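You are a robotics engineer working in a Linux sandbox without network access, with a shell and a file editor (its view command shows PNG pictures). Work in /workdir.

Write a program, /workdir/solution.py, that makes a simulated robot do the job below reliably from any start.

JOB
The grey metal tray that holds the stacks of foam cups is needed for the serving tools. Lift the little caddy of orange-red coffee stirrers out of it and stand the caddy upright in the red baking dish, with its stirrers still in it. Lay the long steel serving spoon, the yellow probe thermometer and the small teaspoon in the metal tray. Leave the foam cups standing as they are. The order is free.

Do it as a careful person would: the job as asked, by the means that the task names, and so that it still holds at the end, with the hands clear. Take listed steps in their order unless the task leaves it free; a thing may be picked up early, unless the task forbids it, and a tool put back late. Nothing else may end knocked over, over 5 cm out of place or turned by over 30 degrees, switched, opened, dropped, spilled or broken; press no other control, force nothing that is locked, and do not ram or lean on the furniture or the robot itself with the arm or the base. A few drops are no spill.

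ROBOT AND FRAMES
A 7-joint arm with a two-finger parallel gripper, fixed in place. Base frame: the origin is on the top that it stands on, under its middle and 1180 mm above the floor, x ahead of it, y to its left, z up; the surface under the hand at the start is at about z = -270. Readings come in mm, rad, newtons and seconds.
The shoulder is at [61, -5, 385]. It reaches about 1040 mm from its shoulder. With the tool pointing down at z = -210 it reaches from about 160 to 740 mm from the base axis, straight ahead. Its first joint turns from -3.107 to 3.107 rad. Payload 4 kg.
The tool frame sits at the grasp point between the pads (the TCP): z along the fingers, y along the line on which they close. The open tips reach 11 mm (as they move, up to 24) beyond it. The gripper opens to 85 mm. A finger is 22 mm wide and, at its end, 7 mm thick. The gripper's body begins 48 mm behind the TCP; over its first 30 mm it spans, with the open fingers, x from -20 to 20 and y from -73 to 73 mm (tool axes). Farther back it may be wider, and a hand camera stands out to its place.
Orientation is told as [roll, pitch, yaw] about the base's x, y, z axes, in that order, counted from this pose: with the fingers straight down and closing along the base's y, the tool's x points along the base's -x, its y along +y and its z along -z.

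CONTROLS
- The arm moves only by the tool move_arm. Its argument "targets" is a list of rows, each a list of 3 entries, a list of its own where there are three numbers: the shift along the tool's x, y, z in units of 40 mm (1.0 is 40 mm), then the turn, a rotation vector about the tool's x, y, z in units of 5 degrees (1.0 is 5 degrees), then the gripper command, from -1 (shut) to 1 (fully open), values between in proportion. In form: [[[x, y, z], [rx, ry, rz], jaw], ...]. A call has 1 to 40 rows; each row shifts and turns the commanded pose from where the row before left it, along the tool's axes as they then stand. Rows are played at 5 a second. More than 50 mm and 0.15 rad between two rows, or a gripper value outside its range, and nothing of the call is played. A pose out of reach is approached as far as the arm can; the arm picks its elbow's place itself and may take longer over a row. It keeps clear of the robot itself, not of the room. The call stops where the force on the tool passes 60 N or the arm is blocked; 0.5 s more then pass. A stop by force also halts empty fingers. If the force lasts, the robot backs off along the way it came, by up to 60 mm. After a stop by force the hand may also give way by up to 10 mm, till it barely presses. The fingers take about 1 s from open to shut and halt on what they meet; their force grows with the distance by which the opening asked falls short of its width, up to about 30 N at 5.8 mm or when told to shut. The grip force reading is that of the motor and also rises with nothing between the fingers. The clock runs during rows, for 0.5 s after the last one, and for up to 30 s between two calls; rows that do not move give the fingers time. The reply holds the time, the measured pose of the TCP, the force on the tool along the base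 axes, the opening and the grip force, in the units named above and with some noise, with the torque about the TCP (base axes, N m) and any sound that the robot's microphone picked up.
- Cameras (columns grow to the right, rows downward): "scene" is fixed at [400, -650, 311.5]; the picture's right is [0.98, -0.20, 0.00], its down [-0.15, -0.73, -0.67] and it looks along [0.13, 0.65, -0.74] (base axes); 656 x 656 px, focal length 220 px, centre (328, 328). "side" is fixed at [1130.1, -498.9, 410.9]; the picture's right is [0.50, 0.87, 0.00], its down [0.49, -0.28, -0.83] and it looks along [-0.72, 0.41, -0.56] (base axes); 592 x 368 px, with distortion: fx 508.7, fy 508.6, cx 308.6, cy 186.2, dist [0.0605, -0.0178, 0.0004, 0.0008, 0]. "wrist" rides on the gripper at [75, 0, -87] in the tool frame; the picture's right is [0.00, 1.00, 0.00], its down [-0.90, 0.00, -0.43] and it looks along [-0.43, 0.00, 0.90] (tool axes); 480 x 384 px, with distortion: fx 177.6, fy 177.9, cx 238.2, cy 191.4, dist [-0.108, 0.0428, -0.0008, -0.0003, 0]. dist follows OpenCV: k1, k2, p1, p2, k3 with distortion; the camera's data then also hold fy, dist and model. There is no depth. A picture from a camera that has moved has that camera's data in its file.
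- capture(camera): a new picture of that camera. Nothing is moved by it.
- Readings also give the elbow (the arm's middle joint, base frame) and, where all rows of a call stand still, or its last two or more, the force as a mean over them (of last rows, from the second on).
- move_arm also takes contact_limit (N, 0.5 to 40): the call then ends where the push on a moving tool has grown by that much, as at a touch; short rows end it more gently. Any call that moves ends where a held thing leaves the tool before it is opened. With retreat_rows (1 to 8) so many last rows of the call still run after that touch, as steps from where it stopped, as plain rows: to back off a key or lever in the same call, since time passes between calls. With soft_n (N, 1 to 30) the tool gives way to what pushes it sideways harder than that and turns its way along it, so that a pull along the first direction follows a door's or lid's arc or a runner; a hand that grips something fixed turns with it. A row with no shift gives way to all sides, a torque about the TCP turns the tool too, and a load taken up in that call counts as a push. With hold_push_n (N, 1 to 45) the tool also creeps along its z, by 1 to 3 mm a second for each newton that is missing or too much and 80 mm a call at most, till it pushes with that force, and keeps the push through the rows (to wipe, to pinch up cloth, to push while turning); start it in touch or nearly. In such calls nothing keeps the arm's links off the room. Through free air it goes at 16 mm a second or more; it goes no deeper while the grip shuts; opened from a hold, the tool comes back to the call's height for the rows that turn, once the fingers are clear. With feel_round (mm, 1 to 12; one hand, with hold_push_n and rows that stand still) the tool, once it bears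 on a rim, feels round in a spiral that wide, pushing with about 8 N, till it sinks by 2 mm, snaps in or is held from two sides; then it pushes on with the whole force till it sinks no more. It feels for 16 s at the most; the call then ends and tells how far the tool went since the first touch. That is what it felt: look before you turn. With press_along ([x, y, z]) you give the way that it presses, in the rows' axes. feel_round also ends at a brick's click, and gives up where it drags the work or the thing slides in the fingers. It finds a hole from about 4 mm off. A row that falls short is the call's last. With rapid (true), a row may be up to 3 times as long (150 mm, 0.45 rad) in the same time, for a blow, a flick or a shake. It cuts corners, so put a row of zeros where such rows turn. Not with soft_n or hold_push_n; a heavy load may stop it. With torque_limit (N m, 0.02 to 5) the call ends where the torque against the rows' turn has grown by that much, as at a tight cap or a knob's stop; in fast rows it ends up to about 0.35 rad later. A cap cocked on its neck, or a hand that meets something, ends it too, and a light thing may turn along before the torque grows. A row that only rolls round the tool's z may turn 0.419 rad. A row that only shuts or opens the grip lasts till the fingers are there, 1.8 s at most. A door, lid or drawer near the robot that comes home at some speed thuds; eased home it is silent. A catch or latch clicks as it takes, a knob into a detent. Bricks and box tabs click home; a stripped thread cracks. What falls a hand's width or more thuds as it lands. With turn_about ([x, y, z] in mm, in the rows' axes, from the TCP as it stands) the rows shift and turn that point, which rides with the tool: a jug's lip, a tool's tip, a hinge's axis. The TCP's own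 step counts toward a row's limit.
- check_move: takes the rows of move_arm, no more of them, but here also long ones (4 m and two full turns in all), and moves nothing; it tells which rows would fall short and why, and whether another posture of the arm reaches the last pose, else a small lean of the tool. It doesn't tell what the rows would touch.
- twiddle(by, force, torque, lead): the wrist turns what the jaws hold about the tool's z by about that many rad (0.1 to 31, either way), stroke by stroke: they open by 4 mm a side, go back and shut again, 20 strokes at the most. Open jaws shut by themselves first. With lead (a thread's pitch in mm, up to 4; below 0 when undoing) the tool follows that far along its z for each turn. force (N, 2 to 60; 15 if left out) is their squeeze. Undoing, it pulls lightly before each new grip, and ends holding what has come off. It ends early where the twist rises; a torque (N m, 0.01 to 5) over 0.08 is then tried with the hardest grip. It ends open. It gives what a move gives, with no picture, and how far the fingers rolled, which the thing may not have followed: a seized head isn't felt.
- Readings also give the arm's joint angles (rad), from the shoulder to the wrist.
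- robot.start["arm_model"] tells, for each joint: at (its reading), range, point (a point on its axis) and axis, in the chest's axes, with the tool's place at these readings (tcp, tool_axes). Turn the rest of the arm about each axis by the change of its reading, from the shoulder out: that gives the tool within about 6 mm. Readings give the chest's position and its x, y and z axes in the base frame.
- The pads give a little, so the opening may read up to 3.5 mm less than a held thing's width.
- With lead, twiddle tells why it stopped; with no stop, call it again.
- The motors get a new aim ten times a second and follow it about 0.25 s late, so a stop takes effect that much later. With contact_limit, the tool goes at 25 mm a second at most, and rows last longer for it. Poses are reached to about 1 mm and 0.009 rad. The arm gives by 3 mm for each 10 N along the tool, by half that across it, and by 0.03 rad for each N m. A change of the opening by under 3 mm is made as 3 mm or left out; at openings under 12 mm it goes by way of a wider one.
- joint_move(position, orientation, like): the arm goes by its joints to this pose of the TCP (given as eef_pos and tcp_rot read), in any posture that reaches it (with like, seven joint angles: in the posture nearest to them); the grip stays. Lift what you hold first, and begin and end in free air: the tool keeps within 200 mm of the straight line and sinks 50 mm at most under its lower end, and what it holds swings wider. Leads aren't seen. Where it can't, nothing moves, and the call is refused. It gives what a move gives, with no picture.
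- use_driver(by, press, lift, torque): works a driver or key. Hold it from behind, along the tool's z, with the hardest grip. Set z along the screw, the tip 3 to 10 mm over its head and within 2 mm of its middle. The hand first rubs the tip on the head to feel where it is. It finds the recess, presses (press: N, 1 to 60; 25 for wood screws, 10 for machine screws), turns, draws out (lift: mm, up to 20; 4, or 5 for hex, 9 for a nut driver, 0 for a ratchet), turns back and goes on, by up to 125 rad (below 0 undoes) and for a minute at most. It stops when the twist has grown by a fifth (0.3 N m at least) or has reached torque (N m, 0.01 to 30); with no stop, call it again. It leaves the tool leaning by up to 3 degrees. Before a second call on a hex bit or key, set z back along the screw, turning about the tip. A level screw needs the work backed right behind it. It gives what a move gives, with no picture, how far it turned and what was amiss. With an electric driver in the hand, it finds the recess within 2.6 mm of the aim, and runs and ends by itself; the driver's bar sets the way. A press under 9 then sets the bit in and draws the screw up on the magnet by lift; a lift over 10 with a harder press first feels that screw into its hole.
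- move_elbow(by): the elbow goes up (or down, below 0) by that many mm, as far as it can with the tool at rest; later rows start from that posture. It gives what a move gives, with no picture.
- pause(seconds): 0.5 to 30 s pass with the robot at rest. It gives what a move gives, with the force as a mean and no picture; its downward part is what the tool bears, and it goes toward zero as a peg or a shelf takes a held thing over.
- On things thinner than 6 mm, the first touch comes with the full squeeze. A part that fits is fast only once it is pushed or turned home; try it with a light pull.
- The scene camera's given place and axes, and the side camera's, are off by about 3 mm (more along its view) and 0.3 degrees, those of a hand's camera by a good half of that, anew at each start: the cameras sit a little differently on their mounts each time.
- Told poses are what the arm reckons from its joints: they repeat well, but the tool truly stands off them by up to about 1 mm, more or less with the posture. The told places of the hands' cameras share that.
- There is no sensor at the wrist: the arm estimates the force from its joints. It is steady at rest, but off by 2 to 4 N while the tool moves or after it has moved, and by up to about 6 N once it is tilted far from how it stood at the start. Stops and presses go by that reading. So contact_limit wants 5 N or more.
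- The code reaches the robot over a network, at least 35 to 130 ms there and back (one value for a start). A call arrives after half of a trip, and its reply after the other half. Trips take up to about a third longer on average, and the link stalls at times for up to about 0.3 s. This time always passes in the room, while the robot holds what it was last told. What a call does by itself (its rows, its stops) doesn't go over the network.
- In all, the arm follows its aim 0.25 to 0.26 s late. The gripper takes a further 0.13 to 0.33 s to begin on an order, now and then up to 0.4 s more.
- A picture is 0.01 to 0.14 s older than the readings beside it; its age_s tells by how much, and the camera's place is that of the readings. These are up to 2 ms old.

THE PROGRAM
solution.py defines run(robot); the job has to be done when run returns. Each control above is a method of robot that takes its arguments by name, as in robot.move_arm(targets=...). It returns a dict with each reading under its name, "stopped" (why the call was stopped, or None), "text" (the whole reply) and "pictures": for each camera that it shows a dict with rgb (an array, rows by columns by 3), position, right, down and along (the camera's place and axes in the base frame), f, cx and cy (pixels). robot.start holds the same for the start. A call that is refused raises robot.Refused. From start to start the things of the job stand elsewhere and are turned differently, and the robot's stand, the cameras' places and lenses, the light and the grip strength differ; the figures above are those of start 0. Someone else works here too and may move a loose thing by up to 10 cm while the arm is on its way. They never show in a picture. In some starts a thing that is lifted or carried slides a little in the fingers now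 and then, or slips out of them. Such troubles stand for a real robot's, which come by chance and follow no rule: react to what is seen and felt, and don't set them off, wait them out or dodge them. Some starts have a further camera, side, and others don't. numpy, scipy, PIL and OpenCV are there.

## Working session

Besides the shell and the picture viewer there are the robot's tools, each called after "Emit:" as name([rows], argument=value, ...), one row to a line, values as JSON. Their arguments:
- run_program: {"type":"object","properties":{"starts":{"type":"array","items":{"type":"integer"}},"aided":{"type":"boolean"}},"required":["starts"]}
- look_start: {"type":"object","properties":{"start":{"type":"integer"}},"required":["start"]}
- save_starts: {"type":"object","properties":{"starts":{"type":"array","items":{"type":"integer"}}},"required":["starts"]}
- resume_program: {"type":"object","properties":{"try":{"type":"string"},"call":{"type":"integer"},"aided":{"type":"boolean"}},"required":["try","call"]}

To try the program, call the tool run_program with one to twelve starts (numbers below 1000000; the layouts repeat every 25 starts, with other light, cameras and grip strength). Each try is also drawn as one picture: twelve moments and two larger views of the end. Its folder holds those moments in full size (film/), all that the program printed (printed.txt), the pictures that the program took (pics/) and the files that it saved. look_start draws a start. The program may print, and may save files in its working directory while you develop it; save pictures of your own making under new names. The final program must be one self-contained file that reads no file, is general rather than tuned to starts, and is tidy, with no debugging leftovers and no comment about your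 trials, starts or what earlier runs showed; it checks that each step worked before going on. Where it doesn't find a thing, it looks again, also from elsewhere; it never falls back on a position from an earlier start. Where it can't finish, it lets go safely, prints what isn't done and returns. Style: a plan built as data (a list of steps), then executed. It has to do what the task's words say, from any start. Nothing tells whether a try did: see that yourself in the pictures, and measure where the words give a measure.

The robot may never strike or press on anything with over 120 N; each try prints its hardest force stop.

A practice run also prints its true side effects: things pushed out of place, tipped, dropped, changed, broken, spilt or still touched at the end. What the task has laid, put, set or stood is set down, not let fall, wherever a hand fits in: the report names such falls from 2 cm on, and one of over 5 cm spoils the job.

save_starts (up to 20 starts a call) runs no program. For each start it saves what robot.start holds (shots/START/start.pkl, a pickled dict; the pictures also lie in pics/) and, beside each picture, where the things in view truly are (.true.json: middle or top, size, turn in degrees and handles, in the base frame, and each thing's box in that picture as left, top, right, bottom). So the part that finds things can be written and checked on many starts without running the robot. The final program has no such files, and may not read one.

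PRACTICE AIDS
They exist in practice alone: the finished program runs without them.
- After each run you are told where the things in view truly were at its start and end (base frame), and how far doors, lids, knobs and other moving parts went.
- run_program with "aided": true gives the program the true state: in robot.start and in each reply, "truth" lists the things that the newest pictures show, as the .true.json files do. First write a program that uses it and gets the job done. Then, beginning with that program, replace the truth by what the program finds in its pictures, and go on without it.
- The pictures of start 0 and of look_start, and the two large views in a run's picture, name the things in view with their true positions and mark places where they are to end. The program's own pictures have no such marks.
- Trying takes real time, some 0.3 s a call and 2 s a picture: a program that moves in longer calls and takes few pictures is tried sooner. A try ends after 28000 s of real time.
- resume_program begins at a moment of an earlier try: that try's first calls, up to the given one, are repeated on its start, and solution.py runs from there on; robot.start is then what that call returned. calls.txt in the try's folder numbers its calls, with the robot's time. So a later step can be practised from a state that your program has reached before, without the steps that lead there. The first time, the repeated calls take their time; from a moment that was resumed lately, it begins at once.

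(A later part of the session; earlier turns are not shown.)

```bash
cd /workdir/dev; cat d_plan.py e_robot.py
```

```text
# ---------------------------------------------------------------- planning

SHOULDER = np.array([60., 0., 385.])
UPPER_ARM, FOREARM, HAND = 421., 314.5, 309.5
COUNTER = block(0, 0, 4000, 4000, 0, bottom=-500, margin=-2)
ANY_CUPS = block(0, 0, 4000, 4000, max(top for _, _, top in CUP_STACKS), margin=20)


def bearing(points):
    return np.arctan2(points[..., 1] - SHOULDER[1], points[..., 0] - SHOULDER[0])


def untwisted(poses, twist=0.):
    """The same poses, with headings counted so that the wrist's twist is nearest to the given one."""
    poses = np.array(poses, float)
    poses[..., 3] = bearing(poses) + twist + wrap(poses[..., 3] - bearing(poses) - twist)
    return poses


def hand_at(place, height, inner):
    """Poses given in the frame of a thing, as they lie with the thing at a place and height."""
    x, y, heading = np.moveaxis(compose(place, inner[..., [0, 1, 3]]), -1, 0)
    parts = np.broadcast_arrays(x, y, height + inner[..., 2], heading, inner[..., 4], inner[..., 5])
    return untwisted(np.stack(parts, -1))


def between(start, end, step, turn):
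    count = max(np.linalg.norm((end - start)[:3]) / step, np.linalg.norm((end - start)[3:]) / turn, 1)
    return np.linspace(start, end, int(np.ceil(count)) + 1)


def posture(poses):
    """With the elbow up: how far each pose lies inside the arm's reach, its twist, and the forearm's balls."""
    along = tool_axes(poses)[..., 2]
    wrist = poses[:, :3] - HAND * along
    span = np.linalg.norm(wrist - SHOULDER, axis=1)
    rise = (np.arcsin((wrist - SHOULDER)[:, 2] / span)
            + np.arccos(np.clip((UPPER_ARM ** 2 + span ** 2 - FOREARM ** 2) / (2 * UPPER_ARM * span), -1, 1)))
    elbow = SHOULDER + UPPER_ARM * np.column_stack([unit(bearing(wrist)) * np.cos(rise)[:, None], np.sin(rise)])
    bend = np.arccos(np.clip(((wrist - elbow) * along).sum(1) / FOREARM, -1, 1))
    twist = poses[:, 3] - bearing(wrist)
    slack = np.min([727 - span, span - 255, 200 * (1.95 - bend), 100 * (2.8 - np.abs(twist)),
                    200 * (2.3 - np.abs(bearing(wrist)))], 0)
    centres = np.linspace(wrist, elbow, 7, axis=1)
    return slack, twist, np.concatenate([centres, np.full(centres.shape[:2] + (1,), 52.)], -1)


def room(scene, poses, balls, blocks):
    """The room that the forearm and the balls on the tool have at each pose."""
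    return gap(np.concatenate([carried(poses, balls), posture(poses)[2]], 1), blocks, scene.level)


def hazards(scene, *without):
    return np.vstack([scene.obstacles(*without), COUNTER if TRAY in scene.places else ANY_CUPS])


def strain(margin, wanted):
    """A cost that is nil for a margin as wide as wanted, and infinite for none."""
    return np.where(margin < 0, np.inf, np.maximum(wanted - margin, 0) ** 2 / wanted)


def effort(poses):
    slack, twist, _ = posture(poses)
    return strain(slack, 30) + 2 * twist ** 2


def tip_drop(poses, opening):
    """How far the lowest corner of the fingertips lies under the TCP."""
    return np.abs(tool_axes(poses)[..., 2, :]) @ [11, opening / 2 + 7, tip_reach(opening)]


def tips_at(poses, opening, width):
    """Poses moved so that the fingertips, not the TCP, stand at the given spots while they shut."""
    poses = poses.copy()
    poses[:, :2] -= tool_axes(poses)[:, :2, 2] * (tip_reach(width) - 6)
    poses[:, 2] += np.maximum(tip_drop(poses, opening), tip_drop(poses, width))
    return poses


@dataclass(frozen=True)
class Hold:
    thing: Thing
    grip: Grip
    inner: np.ndarray   # the hand's pose in the thing's frame

    @property
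    def balls(self):
        """The hand and the thing, in the tool's frame."""
        centres = (self.thing.balls[:, :3] - self.inner[:3]) @ tool_axes(self.inner)
        return np.vstack([hand_balls(self.grip.width), np.column_stack([centres, self.thing.balls[:, 3]])])

    @property
    def release(self):
        return min(self.grip.width + 14, FULL_OPEN)

    def place(self, pose):
        """Where the thing is when the hand is at a pose."""
        yaw = pose[3] - self.inner[3]
        return np.r_[pose[:2] - turned(self.inner[:2], yaw), wrap(yaw)]


def holds_of(scene, thing, place):
    """The ways to take a thing that lies at a place, with their costs, the best first."""
    found = []
    others, own = scene.obstacles(thing), np.vstack([blocks_at(place, thing.blocks), COUNTER])
    for rank, grip in enumerate(thing.grips):
        leans = np.arange(-grip.lean, grip.lean + 0.01, 0.1)
        rolls = np.unique(np.linspace(-grip.roll, grip.roll, 7))
        spot, flip, lean, roll = combos(range(len(grip.at)), (0, 1), leans, rolls).T
        inner = tips_at(np.column_stack([np.take(grip.at, spot.astype(int)), 0 * spot, 0 * spot + grip.tips,
                                         grip.across + np.pi * flip, lean, roll]), grip.opening, grip.width)
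        poses = hand_at(place, scene.foot(thing), inner)
        costs = (effort(poses) + effort(poses + 70 * UP) + 60 * rank + 5 * spot + 8 * flip
                 + np.where(lean > 0, 40, 120) * lean ** 2 + 900 * roll ** 2)
        usable = np.isfinite(costs)
        if usable.any():
            inner, poses, costs, balls = inner[usable], poses[usable], costs[usable], hand_balls(grip.opening)
            free = np.minimum(*[room(scene, poses + lift * UP, balls, others) for lift in (0, 70)])
            costs += 3 * strain(free, 15) + strain(room(scene, poses, balls, own), 1)
            found += [(cost, Hold(thing, grip, pose)) for cost, pose in zip(costs, inner) if np.isfinite(cost)]
    return sorted(found, key=lambda item: item[0])


def goals_in(scene, thing, container):
    """The places where a thing has room on a container's floor, and their costs."""
    half_x, half_y, floor = container.floor
    if thing in UTENSILS:
        yaws = np.radians([side + turn for side in (-90, 90) for turn in (-40, -18, -12, -6, 0, 6, 12, 18, 40)])
        spots = combos(np.arange(-100, 101, 8), np.arange(-40, 141, 6), yaws)
        costs = 0.2 * thing.radius * np.abs(np.cos(spots[:, 2])) - 0.08 * np.abs(spots[:, 0])
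    else:
        spots = combos((-30, -15, 0, 15, 30), (-10, 0, 10), np.radians(np.arange(0, 360, 15)))
        costs = 0.3 * np.abs(spots[:, 0]) + 0.8 * np.abs(spots[:, 1]) + 5 * np.abs(np.sin(spots[:, 2]))
    inside = (np.abs(placed(spots, thing.balls)[..., :2]) < (half_x, half_y)).all((1, 2))
    places, costs = compose(scene.places[container], spots[inside]), costs[inside]
    free = gap(placed(places, thing.balls, scene.level + floor), scene.obstacles(thing), scene.level)
    costs = costs + 4 * strain(free, 22)
    return places[np.isfinite(costs)], costs[np.isfinite(costs)]


def plan_transfer(scene, holds, container):
    """Of the holds and of all places in the container, the best pair: the hold and the pose to let go at."""
    if not holds:
        return None
    thing = holds[0][1].thing
    places, place_costs = goals_in(scene, thing, container)
    best, tried = (np.inf, None), set()
    for hold_cost, hold in holds:
        kind = (hold.grip, *np.round(hold.inner[3:5], 2))
        if kind in tried or not len(places) or hold_cost + place_costs.min() >= best[0]:
            continue
        tried.add(kind)
        level_hand = hold.inner * [1, 0, 1, 1, 1, 0] if hold.inner[5] else hold.inner
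        poses = hand_at(places, scene.level + container.floor[2], level_hand)
        swing = np.abs(poses[:, 3] - hand_at(scene.places[thing], 0, hold.inner)[3])
        costs = hold_cost + place_costs + effort(poses) + effort(poses + 70 * UP) + 4 * swing
        for batch in np.array_split(np.argsort(costs), len(costs) // 100 + 1):
            if costs[batch[0]] >= best[0]:
                break
            free = room(scene, poses[batch], hand_balls(hold.release), scene.obstacles(thing))
            totals = costs[batch] + 3 * strain(free, 20)
            if totals.min() < best[0]:
                best = (totals.min(), (hold, poses[batch[totals.argmin()]]))
    return best[1]


def plan_pull(scene, thing):
    """How to draw a far thing nearer with the shut fingertips: the pose behind it and the pose at the end."""
    place, grip = scene.places[thing], thing.grips[0]
    spot = compose(place, (grip.at[-1], 0, 0))
    across = place[2] + np.copysign(np.pi / 2, np.sin(bearing(spot) - place[2]))
    turn, lean, beyond, way = combos(np.arange(-0.6, 0.61, 0.15), np.arange(0.2, 1.11, 0.1),
                                     grip.width / 2 + np.arange(16, 70, 6), (-0.4, 0, 0.4)).T
    hooks = untwisted(tips_at(np.column_stack([spot[:2] + beyond[:, None] * unit(across), 0 * lean + scene.level + 3,
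                                               across + turn, lean, 0 * lean]), 0, 0))
    shifts = np.column_stack([-unit(across + way), np.zeros((len(way), 4))])
    ends = hooks + shifts * (beyond - grip.width / 2 + 60)[:, None]
    moved = place + shifts[:, :3] * 80
    balls, others = hand_balls(0), scene.obstacles(thing)
    own = blocks_at(place, thing.blocks)
    costs = (effort(hooks) + effort(hooks + 60 * UP) + 30 * (lean ** 2 + turn ** 2) + 0.1 * beyond
             + 20 * np.abs(wrap(across + way - bearing(spot)))
             + strain(room(scene, hooks, balls, own), 5) + strain(room(scene, hooks, balls, COUNTER), 1)
             + strain(np.minimum(room(scene, hooks, balls, others), room(scene, ends, balls, others)), 15)
             + strain(gap(placed(moved, thing.balls, scene.level), others, scene.level) + 25, 45))
    costs[~scene.on_counter(ends[:, :2], 10)] = np.inf
    if not np.isfinite(costs.min()):
        raise Trouble(f"the {thing.name} is out of reach")
    return hooks[costs.argmin()], ends[costs.argmin()], moved[costs.argmin()]


def plan_look(scene, start, target, height, balls, used=()):
    """A pose from which the hand's camera sees a spot from about that height, away from the used eyes."""
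    turn, lean, rise = combos(np.arange(-2.4, 2.5, 0.3), np.arange(0, 0.8, 0.15), (0, 40, 90, 160, 260)).T
    heading, high = bearing(target) + turn, height + rise
    eyes = np.column_stack([target[:2] - unit(heading) * (high * np.tan(lean - 0.08))[:, None], scene.level + high])
    poses = np.column_stack([eyes, heading, lean, 0 * lean])
    poses[:, :3] -= tool_axes(poses) @ CAMERA_AT
    poses, blocks = untwisted(poses), hazards(scene)
    sight = np.linspace(np.r_[target[:2], scene.level], eyes, 12, axis=1)
    sight = np.concatenate([sight, np.broadcast_to(np.linspace(50, 5, 12)[:, None], (len(eyes), 12, 1))], -1)
    tall = scene.obstacles()
    costs = (effort(poses) + 2 * strain(room(scene, poses, balls, blocks) - 10, 35) + 150 * lean ** 2 + 0.25 * rise
             + 4 * np.abs(poses[:, 3] - start[3])
             + np.maximum(-gap(sight, tall[tall[:, 7] > 110], scene.level), 0))
    for eye in used:
        costs += np.maximum(110 - np.linalg.norm(eyes - eye, axis=1), 0)
    return poses[costs.argmin()] if np.isfinite(costs.min()) else None


def plan_route(scene, start, goal, balls, blocks, climb):
    """Waypoints from one pose to another: up, over, straight or by a lane along the counter, and down.

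    climb is the cost of each mm of height, against 1 for each mm of the way.
    """
    ends = np.array([start, goal])
    least_room = min(room(scene, ends, balls, blocks).min(), 0) - 1
    least_slack = min(posture(ends)[0].min(), 0) - 3

    def strains(poses):
        reached = strain(posture(poses)[0] - least_slack, 1)
        return reached + strain(room(scene, poses, balls, blocks) - least_room, 30)

    @lru_cache(maxsize=None)
    def length(a, b):
        return np.linalg.norm(np.subtract(b, a) * [1, 1, 1, 60, 60, 60])

    @lru_cache(maxsize=None)
    def toll(a, b):
        return 0.1 * max(length(a, b), 1) * strains(between(np.array(a), np.array(b), 15, 0.1)).mean()

    start, goal = tuple(start), tuple(goal)
    first, last = relative(scene.counter, ends[:, :2])[:, 1]
    grid = combos(np.arange(90, COUNTER_DEPTH, 45), np.linspace(0, 1, 4), (0, 0.5, 1))
    spots = placed(scene.counter, np.column_stack([grid[:, 0], first + grid[:, 1] * (last - first), 0 * grid[:, 0]]))
    lanes = np.column_stack([spots, ends[0, 3:] + grid[:, 2:] * (ends[1] - ends[0])[3:]])
    ahead = grid[None] - grid[:, None]
    follows = (ahead[..., 0] == 0) & (ahead[..., 1] > 0) & (ahead[..., 2] >= 0)
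    routes = []
    for z in np.unique(np.maximum(scene.level + np.array([60, 80, 100, 125, 160, 220, 300, 380, 450, 540]),
                                  ends[:, 2].min())):
        over_start, over_goal = ((*pose[:2], max(z, pose[2]), *pose[3:]) for pose in (start, goal))
        exits = [tuple(over_start + np.r_[shift, 0, 0, 0, 0]) for shift in combos((0, -45, 45), (0, -45, 45))]
        leave = min(exits, key=lambda pose: toll(start, pose) + 2 * length(over_start, pose))
        fixed = climb * z + toll(start, leave) + toll(over_goal, goal) + length(start, leave) + length(over_goal, goal)
        free = np.isfinite(strains(lanes + z * UP))
        vias = [tuple(pose) for pose in lanes + z * UP]
        detours = ([[]] + [[vias[k]] for k in np.flatnonzero(free)]
                   + [[vias[j], vias[k]] for j, k in np.argwhere(follows & free & free[:, None])])
        for detour in detours:
            stops = [leave, *detour, over_goal]
            routes.append((fixed + sum(map(length, stops, stops[1:])) + 40 * len(detour), stops))
    best = (np.inf, None)
    for cost, stops in sorted(routes):
        if cost >= best[0]:
            break
        for k in (-2, 0, 1)[:len(stops) - 1]:
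            cost += toll(stops[k], stops[k + 1]) if cost < best[0] else 0
        if cost < best[0]:
            best = (cost, stops + [goal])
    if best[1] is None:
        raise Trouble("there is no clear way for the hand")
    return np.array(best[1])


# ---------------------------------------------------------------- the robot

class Arm:
    """The robot's controls in terms of poses."""

    def __init__(self, robot):
        self.robot, self.reading = robot, robot.start
        self.asked = FULL_OPEN

    @property
    def opening(self):
        return float(self.reading["opening"])

    @property
    def pose(self):
        axes = Rotation.from_euler("xyz", self.reading["tcp_rot"]).as_matrix() * [-1, -1, 1]
        angles = Rotation.from_matrix(axes).as_euler("ZYX") * [1, -1, 1]
        joints = self.reading["joint angles"]
        return untwisted(np.r_[self.reading["eef_pos"], angles], joints[4] + joints[6])

    def row(self, shift=(0., 0., 0.), turn=(0., 0., 0.)):
        return [[float(mm) / 40 for mm in shift], [float(np.degrees(rad)) / 5 for rad in turn],
                2 * self.asked / FULL_OPEN - 1]

    def rows(self, start, end, step):
        poses = between(start, end, step, min(0.003 * step + 0.02, 0.13))
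        axes = tool_axes(poses)
        shifts = np.einsum("nji,nj->ni", axes[:-1], np.diff(poses[:, :3], axis=0))
        turns = Rotation.from_matrix(axes[:-1].transpose(0, 2, 1) @ axes[1:]).as_rotvec()
        return [self.row(shift, turn) for shift, turn in zip(shifts, turns)]

    def play(self, rows, **limits):
        """Play rows; returns why they were stopped, if they were."""
        for first in range(0, len(rows), 40):
            self.reading = self.robot.move_arm(targets=rows[first:first + 40], **limits)
            if self.reading["stopped"]:
                return self.reading["stopped"]
        return None

    def move(self, path, step=36., **limits):
        """Go through the waypoints, coming to rest at each."""
        rows, at = [], self.pose
        for pose in path:
            if np.abs((pose - at) * [1, 1, 1, 100, 100, 100]).max() > 0.5:
                rows += self.rows(at, pose, step) + [self.row()]
                at = pose
        return self.play(rows, **limits)

    def is_at(self, pose, within=5.):
        miss = self.pose - pose
        return np.linalg.norm(miss[:3]) < within and np.abs(wrap(miss[3:])).max() < within / 100

    def follow(self, path, step=36.):
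        stopped = self.move(path, step)
        if stopped or not self.is_at(path[-1]):
            raise Trouble(stopped or "the arm fell short of a pose")

    def feel_down(self, pose, expected):
        """Go gently down to a pose till the hand touches. A touch above the expected height is tried twice."""
        touched = self.move([pose], 4, contact_limit=6)
        for _ in range(3):
            height = self.pose[2]
            if not touched or height < expected:
                break
            touched = self.move([pose], 2, contact_limit=6)
            if height - self.pose[2] < 3:
                break
        return bool(touched)

    def set_opening(self, opening):
        self.asked = opening
        self.play([self.row()] * 3)

    def look(self, camera="wrist"):
        picture = self.robot.capture(camera=camera)["pictures"][camera]
        return View(picture, carried(self.pose[None], hand_balls(round(min(self.opening, FULL_OPEN))))[0])
```

```bash
cd /workdir/dev; cat f_job.py harness.py x1.py; ls /workdir /workdir/runs
```

```text
# ---------------------------------------------------------------- the job

class Job:
    ATTEMPTS = 10
    SURVEY_HEIGHT, LOOK_HEIGHT = 510., 280.   # of the hand's camera over the counter

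    def __init__(self, robot):
        self.arm, self.scene = Arm(robot), Scene()
        self.hold = None        # how the hand holds a thing, while it does
        self.source = None      # the pose at which it took that thing

    # -- moving

    def balls(self):
        return self.hold.balls if self.hold else hand_balls(round(self.arm.asked))

    def go(self, goal):
        """Take the hand, and what it holds, to a pose by a clear way."""
        blocks = hazards(self.scene, self.hold and self.hold.thing)
        path = plan_route(self.scene, self.arm.pose, goal, self.balls(), blocks, 3 if self.hold else 0.3)
        self.arm.follow(path, 22 if self.hold else 36)
        if self.hold:
            self.check_grip()

    def check_grip(self):
        width = self.hold.grip.width
        if not 0.8 * width - 3 < self.arm.opening < 1.1 * width + 5:
            raise Trouble(f"the fingers do not hold the {self.hold.thing.name}")

    def view_of(self, target, height, used=()):
        pose = plan_look(self.scene, self.arm.pose, target, height, self.balls(), [view.place for view in used])
        if pose is None:
            return []
        self.go(pose)
        return [self.arm.look()]

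    # -- looking

    def find_counter(self):
        """From high up, find the dish, and by it the counter's height and frame."""
        arm, scene = self.arm, self.scene
        views, high = [arm.look("scene")], arm.pose
        high[2] = max(high[2], min(high[2] + 220, 510))
        for heading in np.linspace(high[3], bearing(high), 3):
            arm.move([np.r_[high[:3], heading, 0, 0]])
            views.append(arm.look())
        scene.find_level(views, high)
        for turn in (0, 0.5, -0.5, -1.1, 0, 1.1):
            aim = scene.places.get(DISH, high)
            way = np.clip(bearing(aim) + turn, -2, 2)
            out = np.clip(np.hypot(*(aim[:2] - SHOULDER[:2])) - 75, 300, 520)
            arm.move([np.r_[SHOULDER[:2] + out * unit(way), high[2], way, 0, 0]])
            views.append(arm.look())
            if scene.find_level(views, high):
                scene.find_counter(views)
                return views
        scene.level = None
        raise Trouble(f"the {DISH.name} is not in sight")

    def sweep(self, shift=0.):
        """Pictures from above, all along the part of the counter that the arm can reach."""
        scene, views = self.scene, []
        middle = relative(scene.counter, scene.places[DISH][:2])[1] + shift
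        spots = [compose(scene.counter, (COUNTER_DEPTH / 2 + 30, middle + along, 0)) for along in range(-690, 691, 230)]
        spots = [spot for spot in spots if 240 < np.hypot(*(spot[:2] - SHOULDER[:2])) < 900
                 and abs(wrap(bearing(spot) - bearing(scene.places[DISH]))) < 1.6]
        if spots and np.hypot(*(spots[0] - self.arm.pose[:3])[:2]) > np.hypot(*(spots[-1] - self.arm.pose[:3])[:2]):
            spots.reverse()
        for spot in spots:
            views += self.view_of(spot, self.SURVEY_HEIGHT)
        return views

    def survey(self):
        scene = self.scene
        views = self.find_counter()
        for shift in (0, 115):
            views += self.sweep(shift)
            scene.settle_level(views)
            scene.find_counter(views)
            if scene.search(TRAY, views):
                break
        else:
            raise Trouble(f"the {TRAY.name} is not in sight")
        for thing in (CADDY, WOODEN_SPOON, THERMOMETER, SERVING_SPOON, TEASPOON):
            scene.search(thing, views)

    def locate(self, thing):
        """Find a thing in fresh pictures: near where it was, or else anywhere on the counter."""
        scene = self.scene
        for shift in (0, 115, None):
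            views = []
            for height in (self.LOOK_HEIGHT, self.LOOK_HEIGHT, self.LOOK_HEIGHT + 120):
                if thing in scene.places:
                    height += 100 * (thing is TRAY)
                    views += self.view_of(scene.places[thing], height, views)
                    if scene.update(thing, views):
                        return
            if shift is not None:
                scene.search(thing, self.sweep(shift) + [self.arm.look("scene")])
        raise Trouble(f"the {thing.name} is not in sight")

    # -- handling

    def pick_up(self, hold):
        arm, scene, thing, grip = self.arm, self.scene, hold.thing, hold.grip
        arm.set_opening(grip.opening)
        clear = (thing.blocks[:, 7].max() + 18 - grip.tips) * UP
        self.go(hand_at(scene.places[thing], scene.foot(thing), hold.inner) + clear)
        if not scene.confirm(thing, [arm.look()], 12):
            raise Trouble(f"the {thing.name} is no longer where it was")
        pose = hand_at(scene.places[thing], scene.foot(thing), hold.inner)
        arm.follow([pose + clear], 10)
        if thing in UTENSILS:
            touch = pose - (pose[2] - scene.foot(thing) - tip_drop(pose, grip.opening)) * UP
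            if not arm.feel_down(touch - 10 * UP, touch[2] + 3) or arm.pose[2] > touch[2] + scene.doubt:
                raise Trouble(f"the fingers did not come down beside the {thing.name}")
            pose[2] += scene.touched(arm.pose[2] - touch[2])
            arm.move([pose], 4)
        elif arm.feel_down(pose, pose[2] + 3) and not arm.is_at(pose):
            raise Trouble(f"the fingers did not come down beside the {thing.name}")
        arm.set_opening(0)
        self.hold, self.source = hold, pose
        self.check_grip()

    def put_in(self, container, pose):
        arm, scene, thing = self.arm, self.scene, self.hold.thing
        clear = (container.rim + 22 - container.floor[2]) * UP
        for _ in range(4):
            self.go(pose + clear)
            views = [arm.look()]
            slid = self.check_hold(views)
            if not scene.confirm(container, views + [arm.look("scene")], 12, keep=True):
                self.locate(container)
            elif not slid:
                return self.set_down(pose)
            plan = plan_transfer(scene, [(0., self.hold)], container)
            if plan is None:
                break
            pose = plan[1]
        raise Trouble(f"there is no sure place for the {thing.name} in the {container.name}")

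    def check_hold(self, views):
        """Look at the held thing; if it has slid along the fingers, take note and say so."""
        hold, pose = self.hold, self.arm.pose
        expected = hold.place(pose)
        place, score, _ = self.scene.fit(hold.thing, views, expected, foot=pose[2] - hold.inner[2])
        slide = relative(expected, place[:2]) * np.abs(unit(hold.grip.across))
        if score < hold.thing.sure or np.hypot(*slide) < 5:
            return False
        self.hold = Hold(hold.thing, hold.grip, hold.inner - np.r_[slide, 0, 0, 0, 0])
        return True

    def set_down(self, pose):
        self.arm.feel_down(pose - 16 * UP, pose[2] + 5)
        self.open_hand()

    def open_hand(self):
        hold, self.hold = self.hold, None
        self.scene.places[hold.thing] = hold.place(self.arm.pose)
        self.arm.set_opening(hold.release)
        self.rise(hold.thing.blocks[:, 7].max() + 25 - hold.grip.tips)

    def rise(self, by):
        self.arm.move([self.arm.pose + 12 * UP], 4)
        self.arm.move([self.arm.pose + (by - 12) * UP], 15)

    def pull_nearer(self, thing):
        hook, end, moved = plan_pull(self.scene, thing)
        self.arm.set_opening(0)
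        self.go(hook + 45 * UP)
        if not self.scene.confirm(thing, [self.arm.look()], 8, keep=True):
            raise Trouble(f"the {thing.name} is no longer where it was")
        if not self.arm.feel_down(hook, hook[2] + 3) or self.arm.is_at(hook):
            self.arm.move([end], 5, contact_limit=12)
            self.scene.places[thing] = moved
            back = (hook - end) / np.linalg.norm(hook - end)
            self.arm.move([self.arm.pose + 8 * back], 4)
        self.rise(50)

    def let_go(self):
        """Leave the hand empty and off the counter; a thing that is still held goes back where it was."""
        if self.hold and self.arm.opening > 2:
            try:
                if self.arm.pose[2] > self.source[2] + 5:
                    self.go(self.source + 25 * UP)
            except Trouble as trouble:
                print(f"setting the {self.hold.thing.name} down here: {trouble}")
            self.set_down(np.r_[self.arm.pose[:2], self.source[2], self.arm.pose[3:]])
        elif self.hold:
            self.open_hand()
        elif self.arm.pose[2] < self.scene.level + 70:
            self.rise(50)

    def transfer(self, thing, container):
        """Bring a thing into a container, and see that it is there."""
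        for attempt in range(self.ATTEMPTS + 1):
            try:
                self.locate(thing)
                if self.scene.container_of(thing) is container:
                    return
                if attempt == self.ATTEMPTS:
                    break
                holds = holds_of(self.scene, thing, self.scene.places[thing])
                plan = plan_transfer(self.scene, holds, container)
                if plan:
                    self.pick_up(plan[0])
                    self.put_in(container, plan[1])
                elif thing in UTENSILS:
                    self.pull_nearer(thing)
                else:
                    break
            except Trouble as trouble:
                print(f"{thing.name}: {trouble}")
                self.let_go()
        raise Trouble(f"the {thing.name} is not in the {container.name}")

    def withdraw(self):
        self.arm.set_opening(FULL_OPEN)
        self.view_of(self.scene.places[DISH], self.SURVEY_HEIGHT)


PLAN = [
    ("find the things on the counter", Job.survey, ()),
    ("stand the stirrer caddy in the baking dish", Job.transfer, (CADDY, DISH)),
    ("lay the serving spoon in the tray", Job.transfer, (SERVING_SPOON, TRAY)),
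    ("lay the thermometer in the tray", Job.transfer, (THERMOMETER, TRAY)),
    ("lay the teaspoon in the tray", Job.transfer, (TEASPOON, TRAY)),
    ("take the hand clear", Job.withdraw, ()),
]


def run(robot):
    job, undone = Job(robot), []
    for index, (what, step, arguments) in enumerate(PLAN):
        try:
            step(job, *arguments)
        except Trouble as trouble:
            undone.append(f"{what} ({trouble})")
            if step is Job.survey:
                undone += [later for later, _, _ in PLAN[index + 1:]]
                break
    print("\n".join(f"Not done: {what}" for what in undone) or "The job is done.")


# ======================= DEV HARNESS =======================
import pickle, time, traceback
CRUTCH = __CRUTCH__
_N = {'stirrer caddy': CADDY, 'galvanised cup tray': TRAY, 'dish': DISH, 'serving spoon': SERVING_SPOON,
      'probe thermometer': THERMOMETER, 'teaspoon': TEASPOON}
_T, _TZ, _REC, _EV, _ST = {}, {}, [], [], {'n': 0, 't': 0}
def _truth(r):
    t = r.get('truth')
    if isinstance(t, dict): t = t.get('things', [])
    for x in t or []:
        if x['name'] in _N:
            c = x.get('centre', x.get('top'))
            _T[_N[x['name']]] = np.array([c[0], c[1], np.radians(x['yaw'])]); _TZ[_N[x['name']]] = (c[2], x.get('tilt', 0))
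def _err(th, p):
    if th not in _T: return None
    t = _T[th]; m = np.pi if th is DISH else 2 * np.pi
    return np.r_[relative(t, p[:2]), np.degrees((p[2] - t[2] + m / 2) % m - m / 2)]
def _f(v, n=0): return 'None' if v is None else '(' + ' '.join('%.*f' % (n, x) for x in v) + ')'
def _p(p): return _f(p[:3]) + _f(p[3:], 2)
def _log(*a): _LOG.append('[%d %.0fs] ' % (_ST['n'], _ST['t']) + ' '.join(map(str, a)))
_LOG = []
_print = print
def print(*a): _log('PRINT', *a); _print('[%d]' % _ST['n'], *a)
class _R:
    def __init__(s, r): s.r = r; s.start = r.start; s.Refused = r.Refused; _truth(r.start)
    def move_arm(s, **k):
        o = s.r.move_arm(**k); _ST['n'] += 1; _ST['t'] = o['t']; _truth(o)
        a = _J[0].arm; old = a.reading; a.reading = o
        _log('move', len(k['targets']), k.get('contact_limit', ''), _p(a.pose), 'w', o['opening'], 'F', _f(o['contact_force']), 'q', _f(o['joint angles'], 1), o['stopped'] or '', '|' + o['text'][o['text'].find('sound'):][:80] if 'sound' in o['text'] else '')
        a.reading = old
        return o
    def capture(s, **k):
        o = s.r.capture(**k); _ST['n'] += 1; _truth(o); return o
_J = []
_look = Arm.look
def look(self, camera='wrist'):
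    v = _look(self, camera); v.n = _ST['n']; h = _J[0].hold
    _REC.append(dict(n=v.n, cam=camera, pose=self.pose, opening=self.opening, truth={t.name: p for t, p in _T.items()}, tz={t.name: p for t, p in _TZ.items()},
                     hold=h and (h.thing.name, h.inner)))
    return v
Arm.look = look
def _snap(sc): return dict(level=sc.level, counter=sc.counter, places={t.name: p for t, p in sc.places.items()})
_find, _fit = Scene.find, Scene.fit
def _wrap(name):
    f = getattr(Scene, name)
    def g(self, thing, views, *a, **k):
        _EV.append(dict(op=name, thing=thing.name, views=[v.n for v in views], args=a, kw=k, **_snap(self)))
        before = self.places.get(thing); t0 = time.process_time(); _ST['best'] = None
        ok = f(self, thing, views, *a, **k)
        best = _ST['best']; e = None if best is None else _err(thing, best[0])
        bad = ''
        if thing in _T:
            if name == 'confirm':
                d = _err(thing, before); really = np.hypot(*d[:2]) + abs(np.radians(d[2])) * thing.radius / 2
                if (not ok and really < 6) or (ok and really > 16): bad = 'BAD'
            elif not ok or np.hypot(*e[:2]) > (25 if name == 'search' else 8) or abs(e[2]) > 10: bad = 'BAD'
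        _log(name, thing.name, len(views), 'ok', ok, 'score %.2f' % (best[1] if best else -1), 'err', _f(e, 1), 'tz', _TZ.get(thing), '%.1fs' % (time.process_time() - t0), bad)
        if bad:
            _ST['bad'] = _ST.get('bad', 0) + 1
            if CRUTCH:
                if name == 'confirm':
                    ok = really < 12
                    if ok and not k.get('keep'): self.places[thing] = _T[thing].copy()
                else: self.places[thing] = _T[thing].copy(); ok = True
        return ok
    setattr(Scene, name, g)
for _n in ('search', 'update', 'confirm'): _wrap(_n)
def fit(self, *a, **k):
    r = _fit(self, *a, **k)
    if _ST.get('best') is None or r[1] > _ST['best'][1]: _ST['best'] = r
    return r
Scene.fit = fit
def _trace(cls, name, info):
    f = getattr(cls, name)
    def g(self, *a, **k):
        _ST['best'] = None
        r = f(self, *a, **k); _log(name, info(self, r, *a)); return r
    setattr(cls, name, g)
_trace(Scene, 'settle_level', lambda s, r, v: '%s level %.1f score %.2f err %s' % (r, s.level, _ST['best'][1], _f(_err(DISH, s.places[DISH]), 1)))
_trace(Scene, 'find_counter', lambda s, r, v: 'offset %.0f yaw %.1f' % (s.counter[:2] @ unit(s.counter[2]), np.degrees(s.counter[2])))
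_trace(Scene, 'touched', lambda s, r, v: '%.1f level %.1f' % (r, s.level))
_trace(Job, 'pick_up', lambda s, r, h: '%s %s' % (h.thing.name, _p(h.inner)))
_trace(Job, 'check_hold', lambda s, r, v: '%s score %.2f fit err %s belief err %s tz %s' % (r, _ST['best'][1], _f(_err(s.hold.thing, _ST['best'][0]), 1), _f(_err(s.hold.thing, s.hold.place(s.arm.pose)), 1), _TZ.get(s.hold.thing)))
_init = Job.__init__
def init(self, robot): _J[:] = [self]; _init(self, robot)
Job.__init__ = init
_run = run
def run(robot):
    t0 = time.process_time()
    try: _run(_R(robot))
    except Exception: _print(traceback.format_exc()[-900:])
    _print('bad', _ST.get('bad', 0), 'calls', _ST['n'], 'sim %.0f' % _ST['t'], 'cpu %.0f' % (time.process_time() - t0))
    open('log.txt', 'w').write('\n'.join(_LOG) + '\n'); pickle.dump((_REC, _EV), open('rec.pkl', 'wb'))

def planar(pose):
    axes = tool_axes(pose); along = axes[:, 2]
    way = pose[:3] - HAND * along - SHOULDER; span = np.linalg.norm(way); way = way / span
    normal = np.cross(way, along); normal /= np.linalg.norm(normal)
    a = np.arccos((UPPER_ARM**2 + span**2 - FOREARM**2) / (2 * UPPER_ARM * span))
    upper = way * np.cos(a) + np.cross(way, normal) * np.sin(a)
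    fore = (way * span - upper * UPPER_ARM) / FOREARM
    q1, q2, q3 = Rotation.from_matrix(np.column_stack([np.cross(normal, upper), normal, upper])).as_euler("ZYZ")
    ang = lambda u, v: np.arctan2(np.cross(u, v) @ normal, u @ v)
    q7 = np.arctan2(axes[:, 0] @ normal, -axes[:, 1] @ normal)
    return np.array([q1, q2, -q3, ang(upper, fore), 0, ang(fore, along), q7])

def run(robot):
    arm = Arm(robot)
    def show(tag, pose):
        r = arm.reading
        print(tag, 't', r['t'], 'miss', np.round(arm.pose - pose, 2).tolist(), np.round(r['joint angles'], 2).tolist(), r['stopped'] or '')
    def hop(pose):
        pose = np.array(pose, float); q = planar(pose)
        rpy = Rotation.from_matrix(tool_axes(pose) * [-1, -1, 1] * [1, -1, -1] * [1, 1, 1]).as_euler('xyz')
        rpy = Rotation.from_matrix(tool_axes(pose) @ np.diag([-1., 1, -1])).as_euler('xyz')
        try: arm.reading = robot.joint_move(position=pose[:3].tolist(), orientation=rpy.tolist(), like=q.tolist())
        except robot.Refused as e: print('REFUSED', e); return
        show('hop want ' + str(np.round(q, 2).tolist()), pose)
    def lin(pose):
        pose = np.array(pose, float); arm.move([pose]); show('lin', pose)
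    lin([516, -73, 200, -0.1, 0, 0])
    lin([450, 200, 200, 0.4, 0, 0])
    hop([450, 200, 200, 0.4, 0, 0]); print(arm.reading['text'][:60], '...', arm.reading['text'][-200:])
    hop([450, 280, 130, 0.8, 0, 0])
    lin([400, 300, -60, 0.8, 0, 0])
    hop([400, 300, -60, 1.3, 0.15, 0])
    hop([400, 300, -60, 2.0, 0.3, 0])
    lin([400, 300, -130, 2.0, 0.3, 0])
    lin([400, 300, -60, 2.0, 0.3, 0])
    hop([400, 300, -60, 2.0, 0.3, 0])
    hop([500, 300, -60, 2.0, 0.3, 0])
    hop([600, 100, -60, 2.0, 0.3, 0])
    hop([600, 100, -60, -1.0, 0., 0])
    hop([600, 100, -60, 0.0, 0., 0])
    hop([330, 100, -60, 0.0, 0., 0])
    lin([330, 100, -60, 0.0, 0., 0])
/workdir:
dev
pics
runs
shots
solution.py
start0
summ.py

/workdir/runs:
003_start0
004_start0
005_start0
006_start1
006_start10
006_start13
006_start16
006_start19
006_start20
006_start21
006_start22
006_start29
006_start4
007_start0
008_start26
008_start29
008_start32
008_start35
008_start38
008_start39
008_start41
008_start44
008_start46
008_start49
009_start0
```

```bash
cd /workdir/dev; cat data.py viz.py cam.py t2.py t9.py mont.py objview.py
```

```text
import pickle,json,glob,numpy as np
from scipy.spatial.transform import Rotation as Rot
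R0=np.diag([-1.,1,-1])
def start(s): return pickle.load(open(f'/workdir/shots/{s}/start.pkl','rb'))
def truth(s):
    T={}
    for k in (s%25,s%25+25):
      for f in sorted(glob.glob(f'/workdir/shots/{k}/pics/*.true.json')):
        for t in json.load(open(f))['things']: T.setdefault(t['name'],t)
    g=lambda n:np.array([*T[n].get('centre',T[n].get('top'))[:2],np.radians(T[n]['yaw'])])
    return dict(z=T['teaspoon']['foot_top_z'][0],caddy=g('stirrer caddy'),tray=g('galvanised cup tray'),dish=g('dish'),spoon=g('serving spoon'),thermometer=g('probe thermometer'),teaspoon=g('teaspoon'))
def tool(r): return np.array(r['eef_pos'],float),Rot.from_euler('xyz',r['tcp_rot']).as_matrix()@R0
def recs(run): return pickle.load(open(f'/workdir/runs/{run}/recs.pkl','rb'))
def pose_of(r):
    p,R=tool(r);h,l,ro=Rot.from_matrix(R*[1,-1,-1]).as_euler('ZYX');return np.r_[p,h,-l,ro]
def view_of(S,r,cam='wrist'):
    return S.View(r['pictures'][cam],S.carried(pose_of(r)[None],S.hand_balls(min(85.,round(r['opening']))))[0])
def err(p,t,half=False):
    d=np.array(p)-t;m=np.pi if half else 2*np.pi
    c,s=np.cos(t[2]),np.sin(t[2])
    return '(%5.1f %5.1f %6.1f)'%(c*d[0]+s*d[1],c*d[1]-s*d[0],np.degrees((d[2]+m/2)%m-m/2))
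import sol as S,cv2,numpy as np
def show(sc,thing,views,place,cell=1.5,reach=None,half=None,foot=0):
    P=S.Patch(place,half or thing.radius+40,cell,sc.level+10);out=[]
    for view,shades,w in sc.layers(thing,views,P,place):
        rgb,_=view.sample(P.points)
        for k in [None]+list(shades):
            im=np.clip((rgb*.85 if k is None else np.dstack([shades[k]]*3))*255,0,255).astype('u1').copy()
            im[w==0]=im[w==0]//3+np.array([0,0,60],'u1')
            for kind,pr in thing.marks.items():
                pts=S.placed(place,pr[:,:3],sc.foot(thing,place));way=view.place-pts
                f=np.sign((way[:,:2]*S.turned(pr[:,3:5],place[2])).sum(1)-0.2*way[:,2])*pr[:,6]>=0
                for u,v in P.cells(pts[f],view.place): cv2.circle(im,(int(round(u)),int(round(v))),0,(0,255,0),-1)
            out.append(im)
    return out
def save(ims,f='/tmp/m.png',W=1900):
    from objview import pack;from PIL import Image
    pack([Image.fromarray(i) for i in ims],f,W)
import numpy as np, cv2, json
from PIL import Image
def load(f):
    f=f.replace('.png','')
    d=json.load(open(f+'.json'))
    for k in('position','right','down','along'): d[k]=np.array(d[k],float)
    d['rgb']=np.array(Image.open(f+'.png').convert('RGB'))
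    return d
def project(c,P):
    d=np.asarray(P,float)-c['position']
    z=d@c['along'];zz=np.maximum(z,1e-3)
    x=d@c['right']/zz;y=d@c['down']/zz
    r2=x*x+y*y
    if 'dist' in c:
        k1,k2,p1,p2,k3=c['dist']
        s=1+k1*r2+k2*r2**2+k3*r2**3
        x,y=x*s+2*p1*x*y+p2*(r2+2*x*x),y*s+p1*(r2+2*y*y)+2*p2*x*y
    u=c['cx']+c['f']*x;v=c['cy']+c.get('fy',c['f'])*y
    bad=(z<1)|(r2>4.5)
    return np.stack([np.where(bad,-1e4,u),np.where(bad,-1e4,v)],-1)
def ray(c,uv):
    K=np.array([[c['f'],0,c['cx']],[0,c.get('fy',c['f']),c['cy']],[0,0,1.]])
    n=cv2.undistortPointsIter(np.array(uv,float).reshape(-1,1,2),K,np.array(c.get('dist',[0,0,0,0,0.]),float),None,None,(3,100,1e-8)).reshape(-1,2)
    return n[:,:1]*c['right']+n[:,1:]*c['down']+c['along']
def onz(c,uv,z):
    r=ray(c,uv);return c['position']+r*((z-c['position'][2])/r[:,2:])
def ortho(c,x0,x1,y0,y1,z,res,off=0):
    X,Y=np.meshgrid(np.arange(x0,x1,res),np.arange(y1,y0,-res))
    uv=project(c,np.stack([X,Y,np.full_like(X,z,dtype=float)],-1)).astype(np.float32)+off
    return cv2.remap(c['rgb'],uv[...,0],uv[...,1],cv2.INTER_CUBIC)
def tri(cs,uvs):
    A=np.zeros((3,3));b=np.zeros(3)
    for c,uv in zip(cs,uvs):
        r=ray(c,[uv])[0];r/=np.linalg.norm(r);M=np.eye(3)-np.outer(r,r);A+=M;b+=M@c['position']
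    return np.linalg.solve(A,b)
import sol as S;from data import *
import time
for s in (1,4,10,13,16,19,20,21,29,22):
    R=recs(f'006_start{s}');T=truth(s)
    views=[view_of(S,r) for r in R]+[view_of(S,R[0],'scene')]
    sc=S.Scene();t=time.time()
    ok=sc.find_level(views,np.array(R[1]['eef_pos']));t1=time.time()
    c=sc.find_counter(views);t2=time.time()
    mid=S.compose(sc.counter,(286,0,0))
    p,q=sc.find(S.TRAY,views,mid[:2],(200,900));t3=time.time()
    q2=sc.fit(S.TRAY,views,p+[0,0,np.pi])[1]
    print(s,ok,'dz %.1f'%(sc.level-T['z']),err(sc.places[S.DISH],T['dish'],1),'ctr %.0f %.1f sc %.0f'%(sc.counter[:2]@S.unit(sc.counter[2]),np.degrees(sc.counter[2]),c),'tray',err(p,T['tray']),'%.2f flip %.2f'%(q,q2),'t %.1f %.1f %.1f'%(t1-t,t2-t1,t3-t2))
# offline planner test with true places
import sol as S;from data import *
import time,sys
NAMES={'caddy':S.CADDY,'tray':S.TRAY,'dish':S.DISH,'spoon':S.SERVING_SPOON,'thermometer':S.THERMOMETER,'teaspoon':S.TEASPOON}
CT={1:(-200,90),4:(-200,90),10:(-198,135),21:(-198,135),16:(150,45),20:(150,45)}
def scene_of(s):
    T=truth(s);sc=S.Scene();sc.level=T['z'];o,a=CT.get(s%25,(150,0));a=np.radians(a);sc.counter=np.r_[S.unit(a)*o,a]
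    for k,t in NAMES.items(): sc.places[t]=T[k]
    return sc
if __name__=='__main__':
  for s in map(int,sys.argv[1:]) if sys.argv[1:] else range(25):
    sc=scene_of(s);line=f'{s:2d}';t0=time.time()
    for th,co in ((S.CADDY,S.DISH),(S.SERVING_SPOON,S.TRAY),(S.THERMOMETER,S.TRAY),(S.TEASPOON,S.TRAY)):
      line+=' |'
      for k in range(5):
        H=S.holds_of(sc,th,sc.places[th]);P=S.plan_transfer(sc,H,co)
        if P: break
        try: h,e,m=S.plan_pull(sc,th)
        except S.Trouble: line+=' NOPULL(%d)'%len(H);break
        line+=' pull%.1f'%h[4];sc.places[th]=m
      if not P: line+=' FAIL';continue
      hold,pose=P;g=S.hand_at(sc.places[th],sc.foot(th),hold.inner)
      try: r=S.plan_route(sc,g,pose+50*S.UP,hold.balls,S.hazards(sc,th),3);rs='v%d z%.0f'%(len(r)-3,r[0][2]-sc.level)
      except S.Trouble: rs='NOROUTE'
      sc.places[th]=hold.place(pose);q=S.relative(sc.places[co],sc.places[th][:2])
      line+=' %s f%d l%.1f r%.2f>(%.0f,%.0f,%.0f) %s'%(th.grips.index(hold.grip),hold.inner[3]>2,hold.inner[4],hold.inner[5],*q,np.degrees(S.wrap(sc.places[th][2]-sc.places[co][2])),rs)
    print(line,'%.0fs'%(time.time()-t0),flush=True)
import sys
from PIL import Image,ImageDraw
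def mont(files,out,cols=3,scale=1.0):
    ims=[Image.open(f).convert('RGB') for f in files]
    w=int(max(i.width for i in ims)*scale);h=int(max(i.height for i in ims)*scale)
    W=Image.new('RGB',(cols*w,-(-len(ims)//cols)*h))
    for k,i in enumerate(ims):
        i=i.resize((int(i.width*scale),int(i.height*scale)),Image.LANCZOS)
        ImageDraw.Draw(i).text((3,i.height-12),files[k][-24:],fill=(255,255,0))
        W.paste(i,((k%cols)*w,(k//cols)*h))
    W.save(out)
if __name__=='__main__': mont(sys.argv[4:],sys.argv[1],int(sys.argv[2]),float(sys.argv[3]))
from cam import *
from PIL import ImageDraw
def objview(c,cen,yaw,z,hx,hy,res,grid=20):
    X,Y=np.meshgrid(np.arange(-hx,hx,res),np.arange(hy,-hy,-res))
    a=np.radians(yaw)
    P=np.stack([cen[0]+X*np.cos(a)-Y*np.sin(a),cen[1]+X*np.sin(a)+Y*np.cos(a),np.full_like(X,z,dtype=float)],-1)
    uv=project(c,P).astype(np.float32)
    im=Image.fromarray(cv2.remap(c['rgb'],uv[...,0],uv[...,1],cv2.INTER_CUBIC));d=ImageDraw.Draw(im)
    for x in range(-(hx//grid)*grid,hx,grid):
        for y in range(-(hy//grid)*grid,hy,grid):
            u,v=(x+hx)/res,(hy-y)/res;d.line([(u-2,v),(u+2,v)],fill=(0,255,255));d.line([(u,v-2),(u,v+2)],fill=(0,255,255))
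        d.text(((x+hx)/res-6,1),str(x),fill=(255,0,255))
    for y in range(-(hy//grid)*grid,hy,grid): d.text((1,(hy-y)/res-5),str(y),fill=(255,0,255))
    return im
def pack(ims,out,W=1900):
    x=y=h=0;pos=[]
    for i in ims:
        if x+i.width>W: x=0;y+=h;h=0
        pos.append((x,y));x+=i.width+4;h=max(h,i.height+4)
    o=Image.new('RGB',(W,y+h))
    for i,p in zip(ims,pos): o.paste(i,p)
    o.save(out)
```

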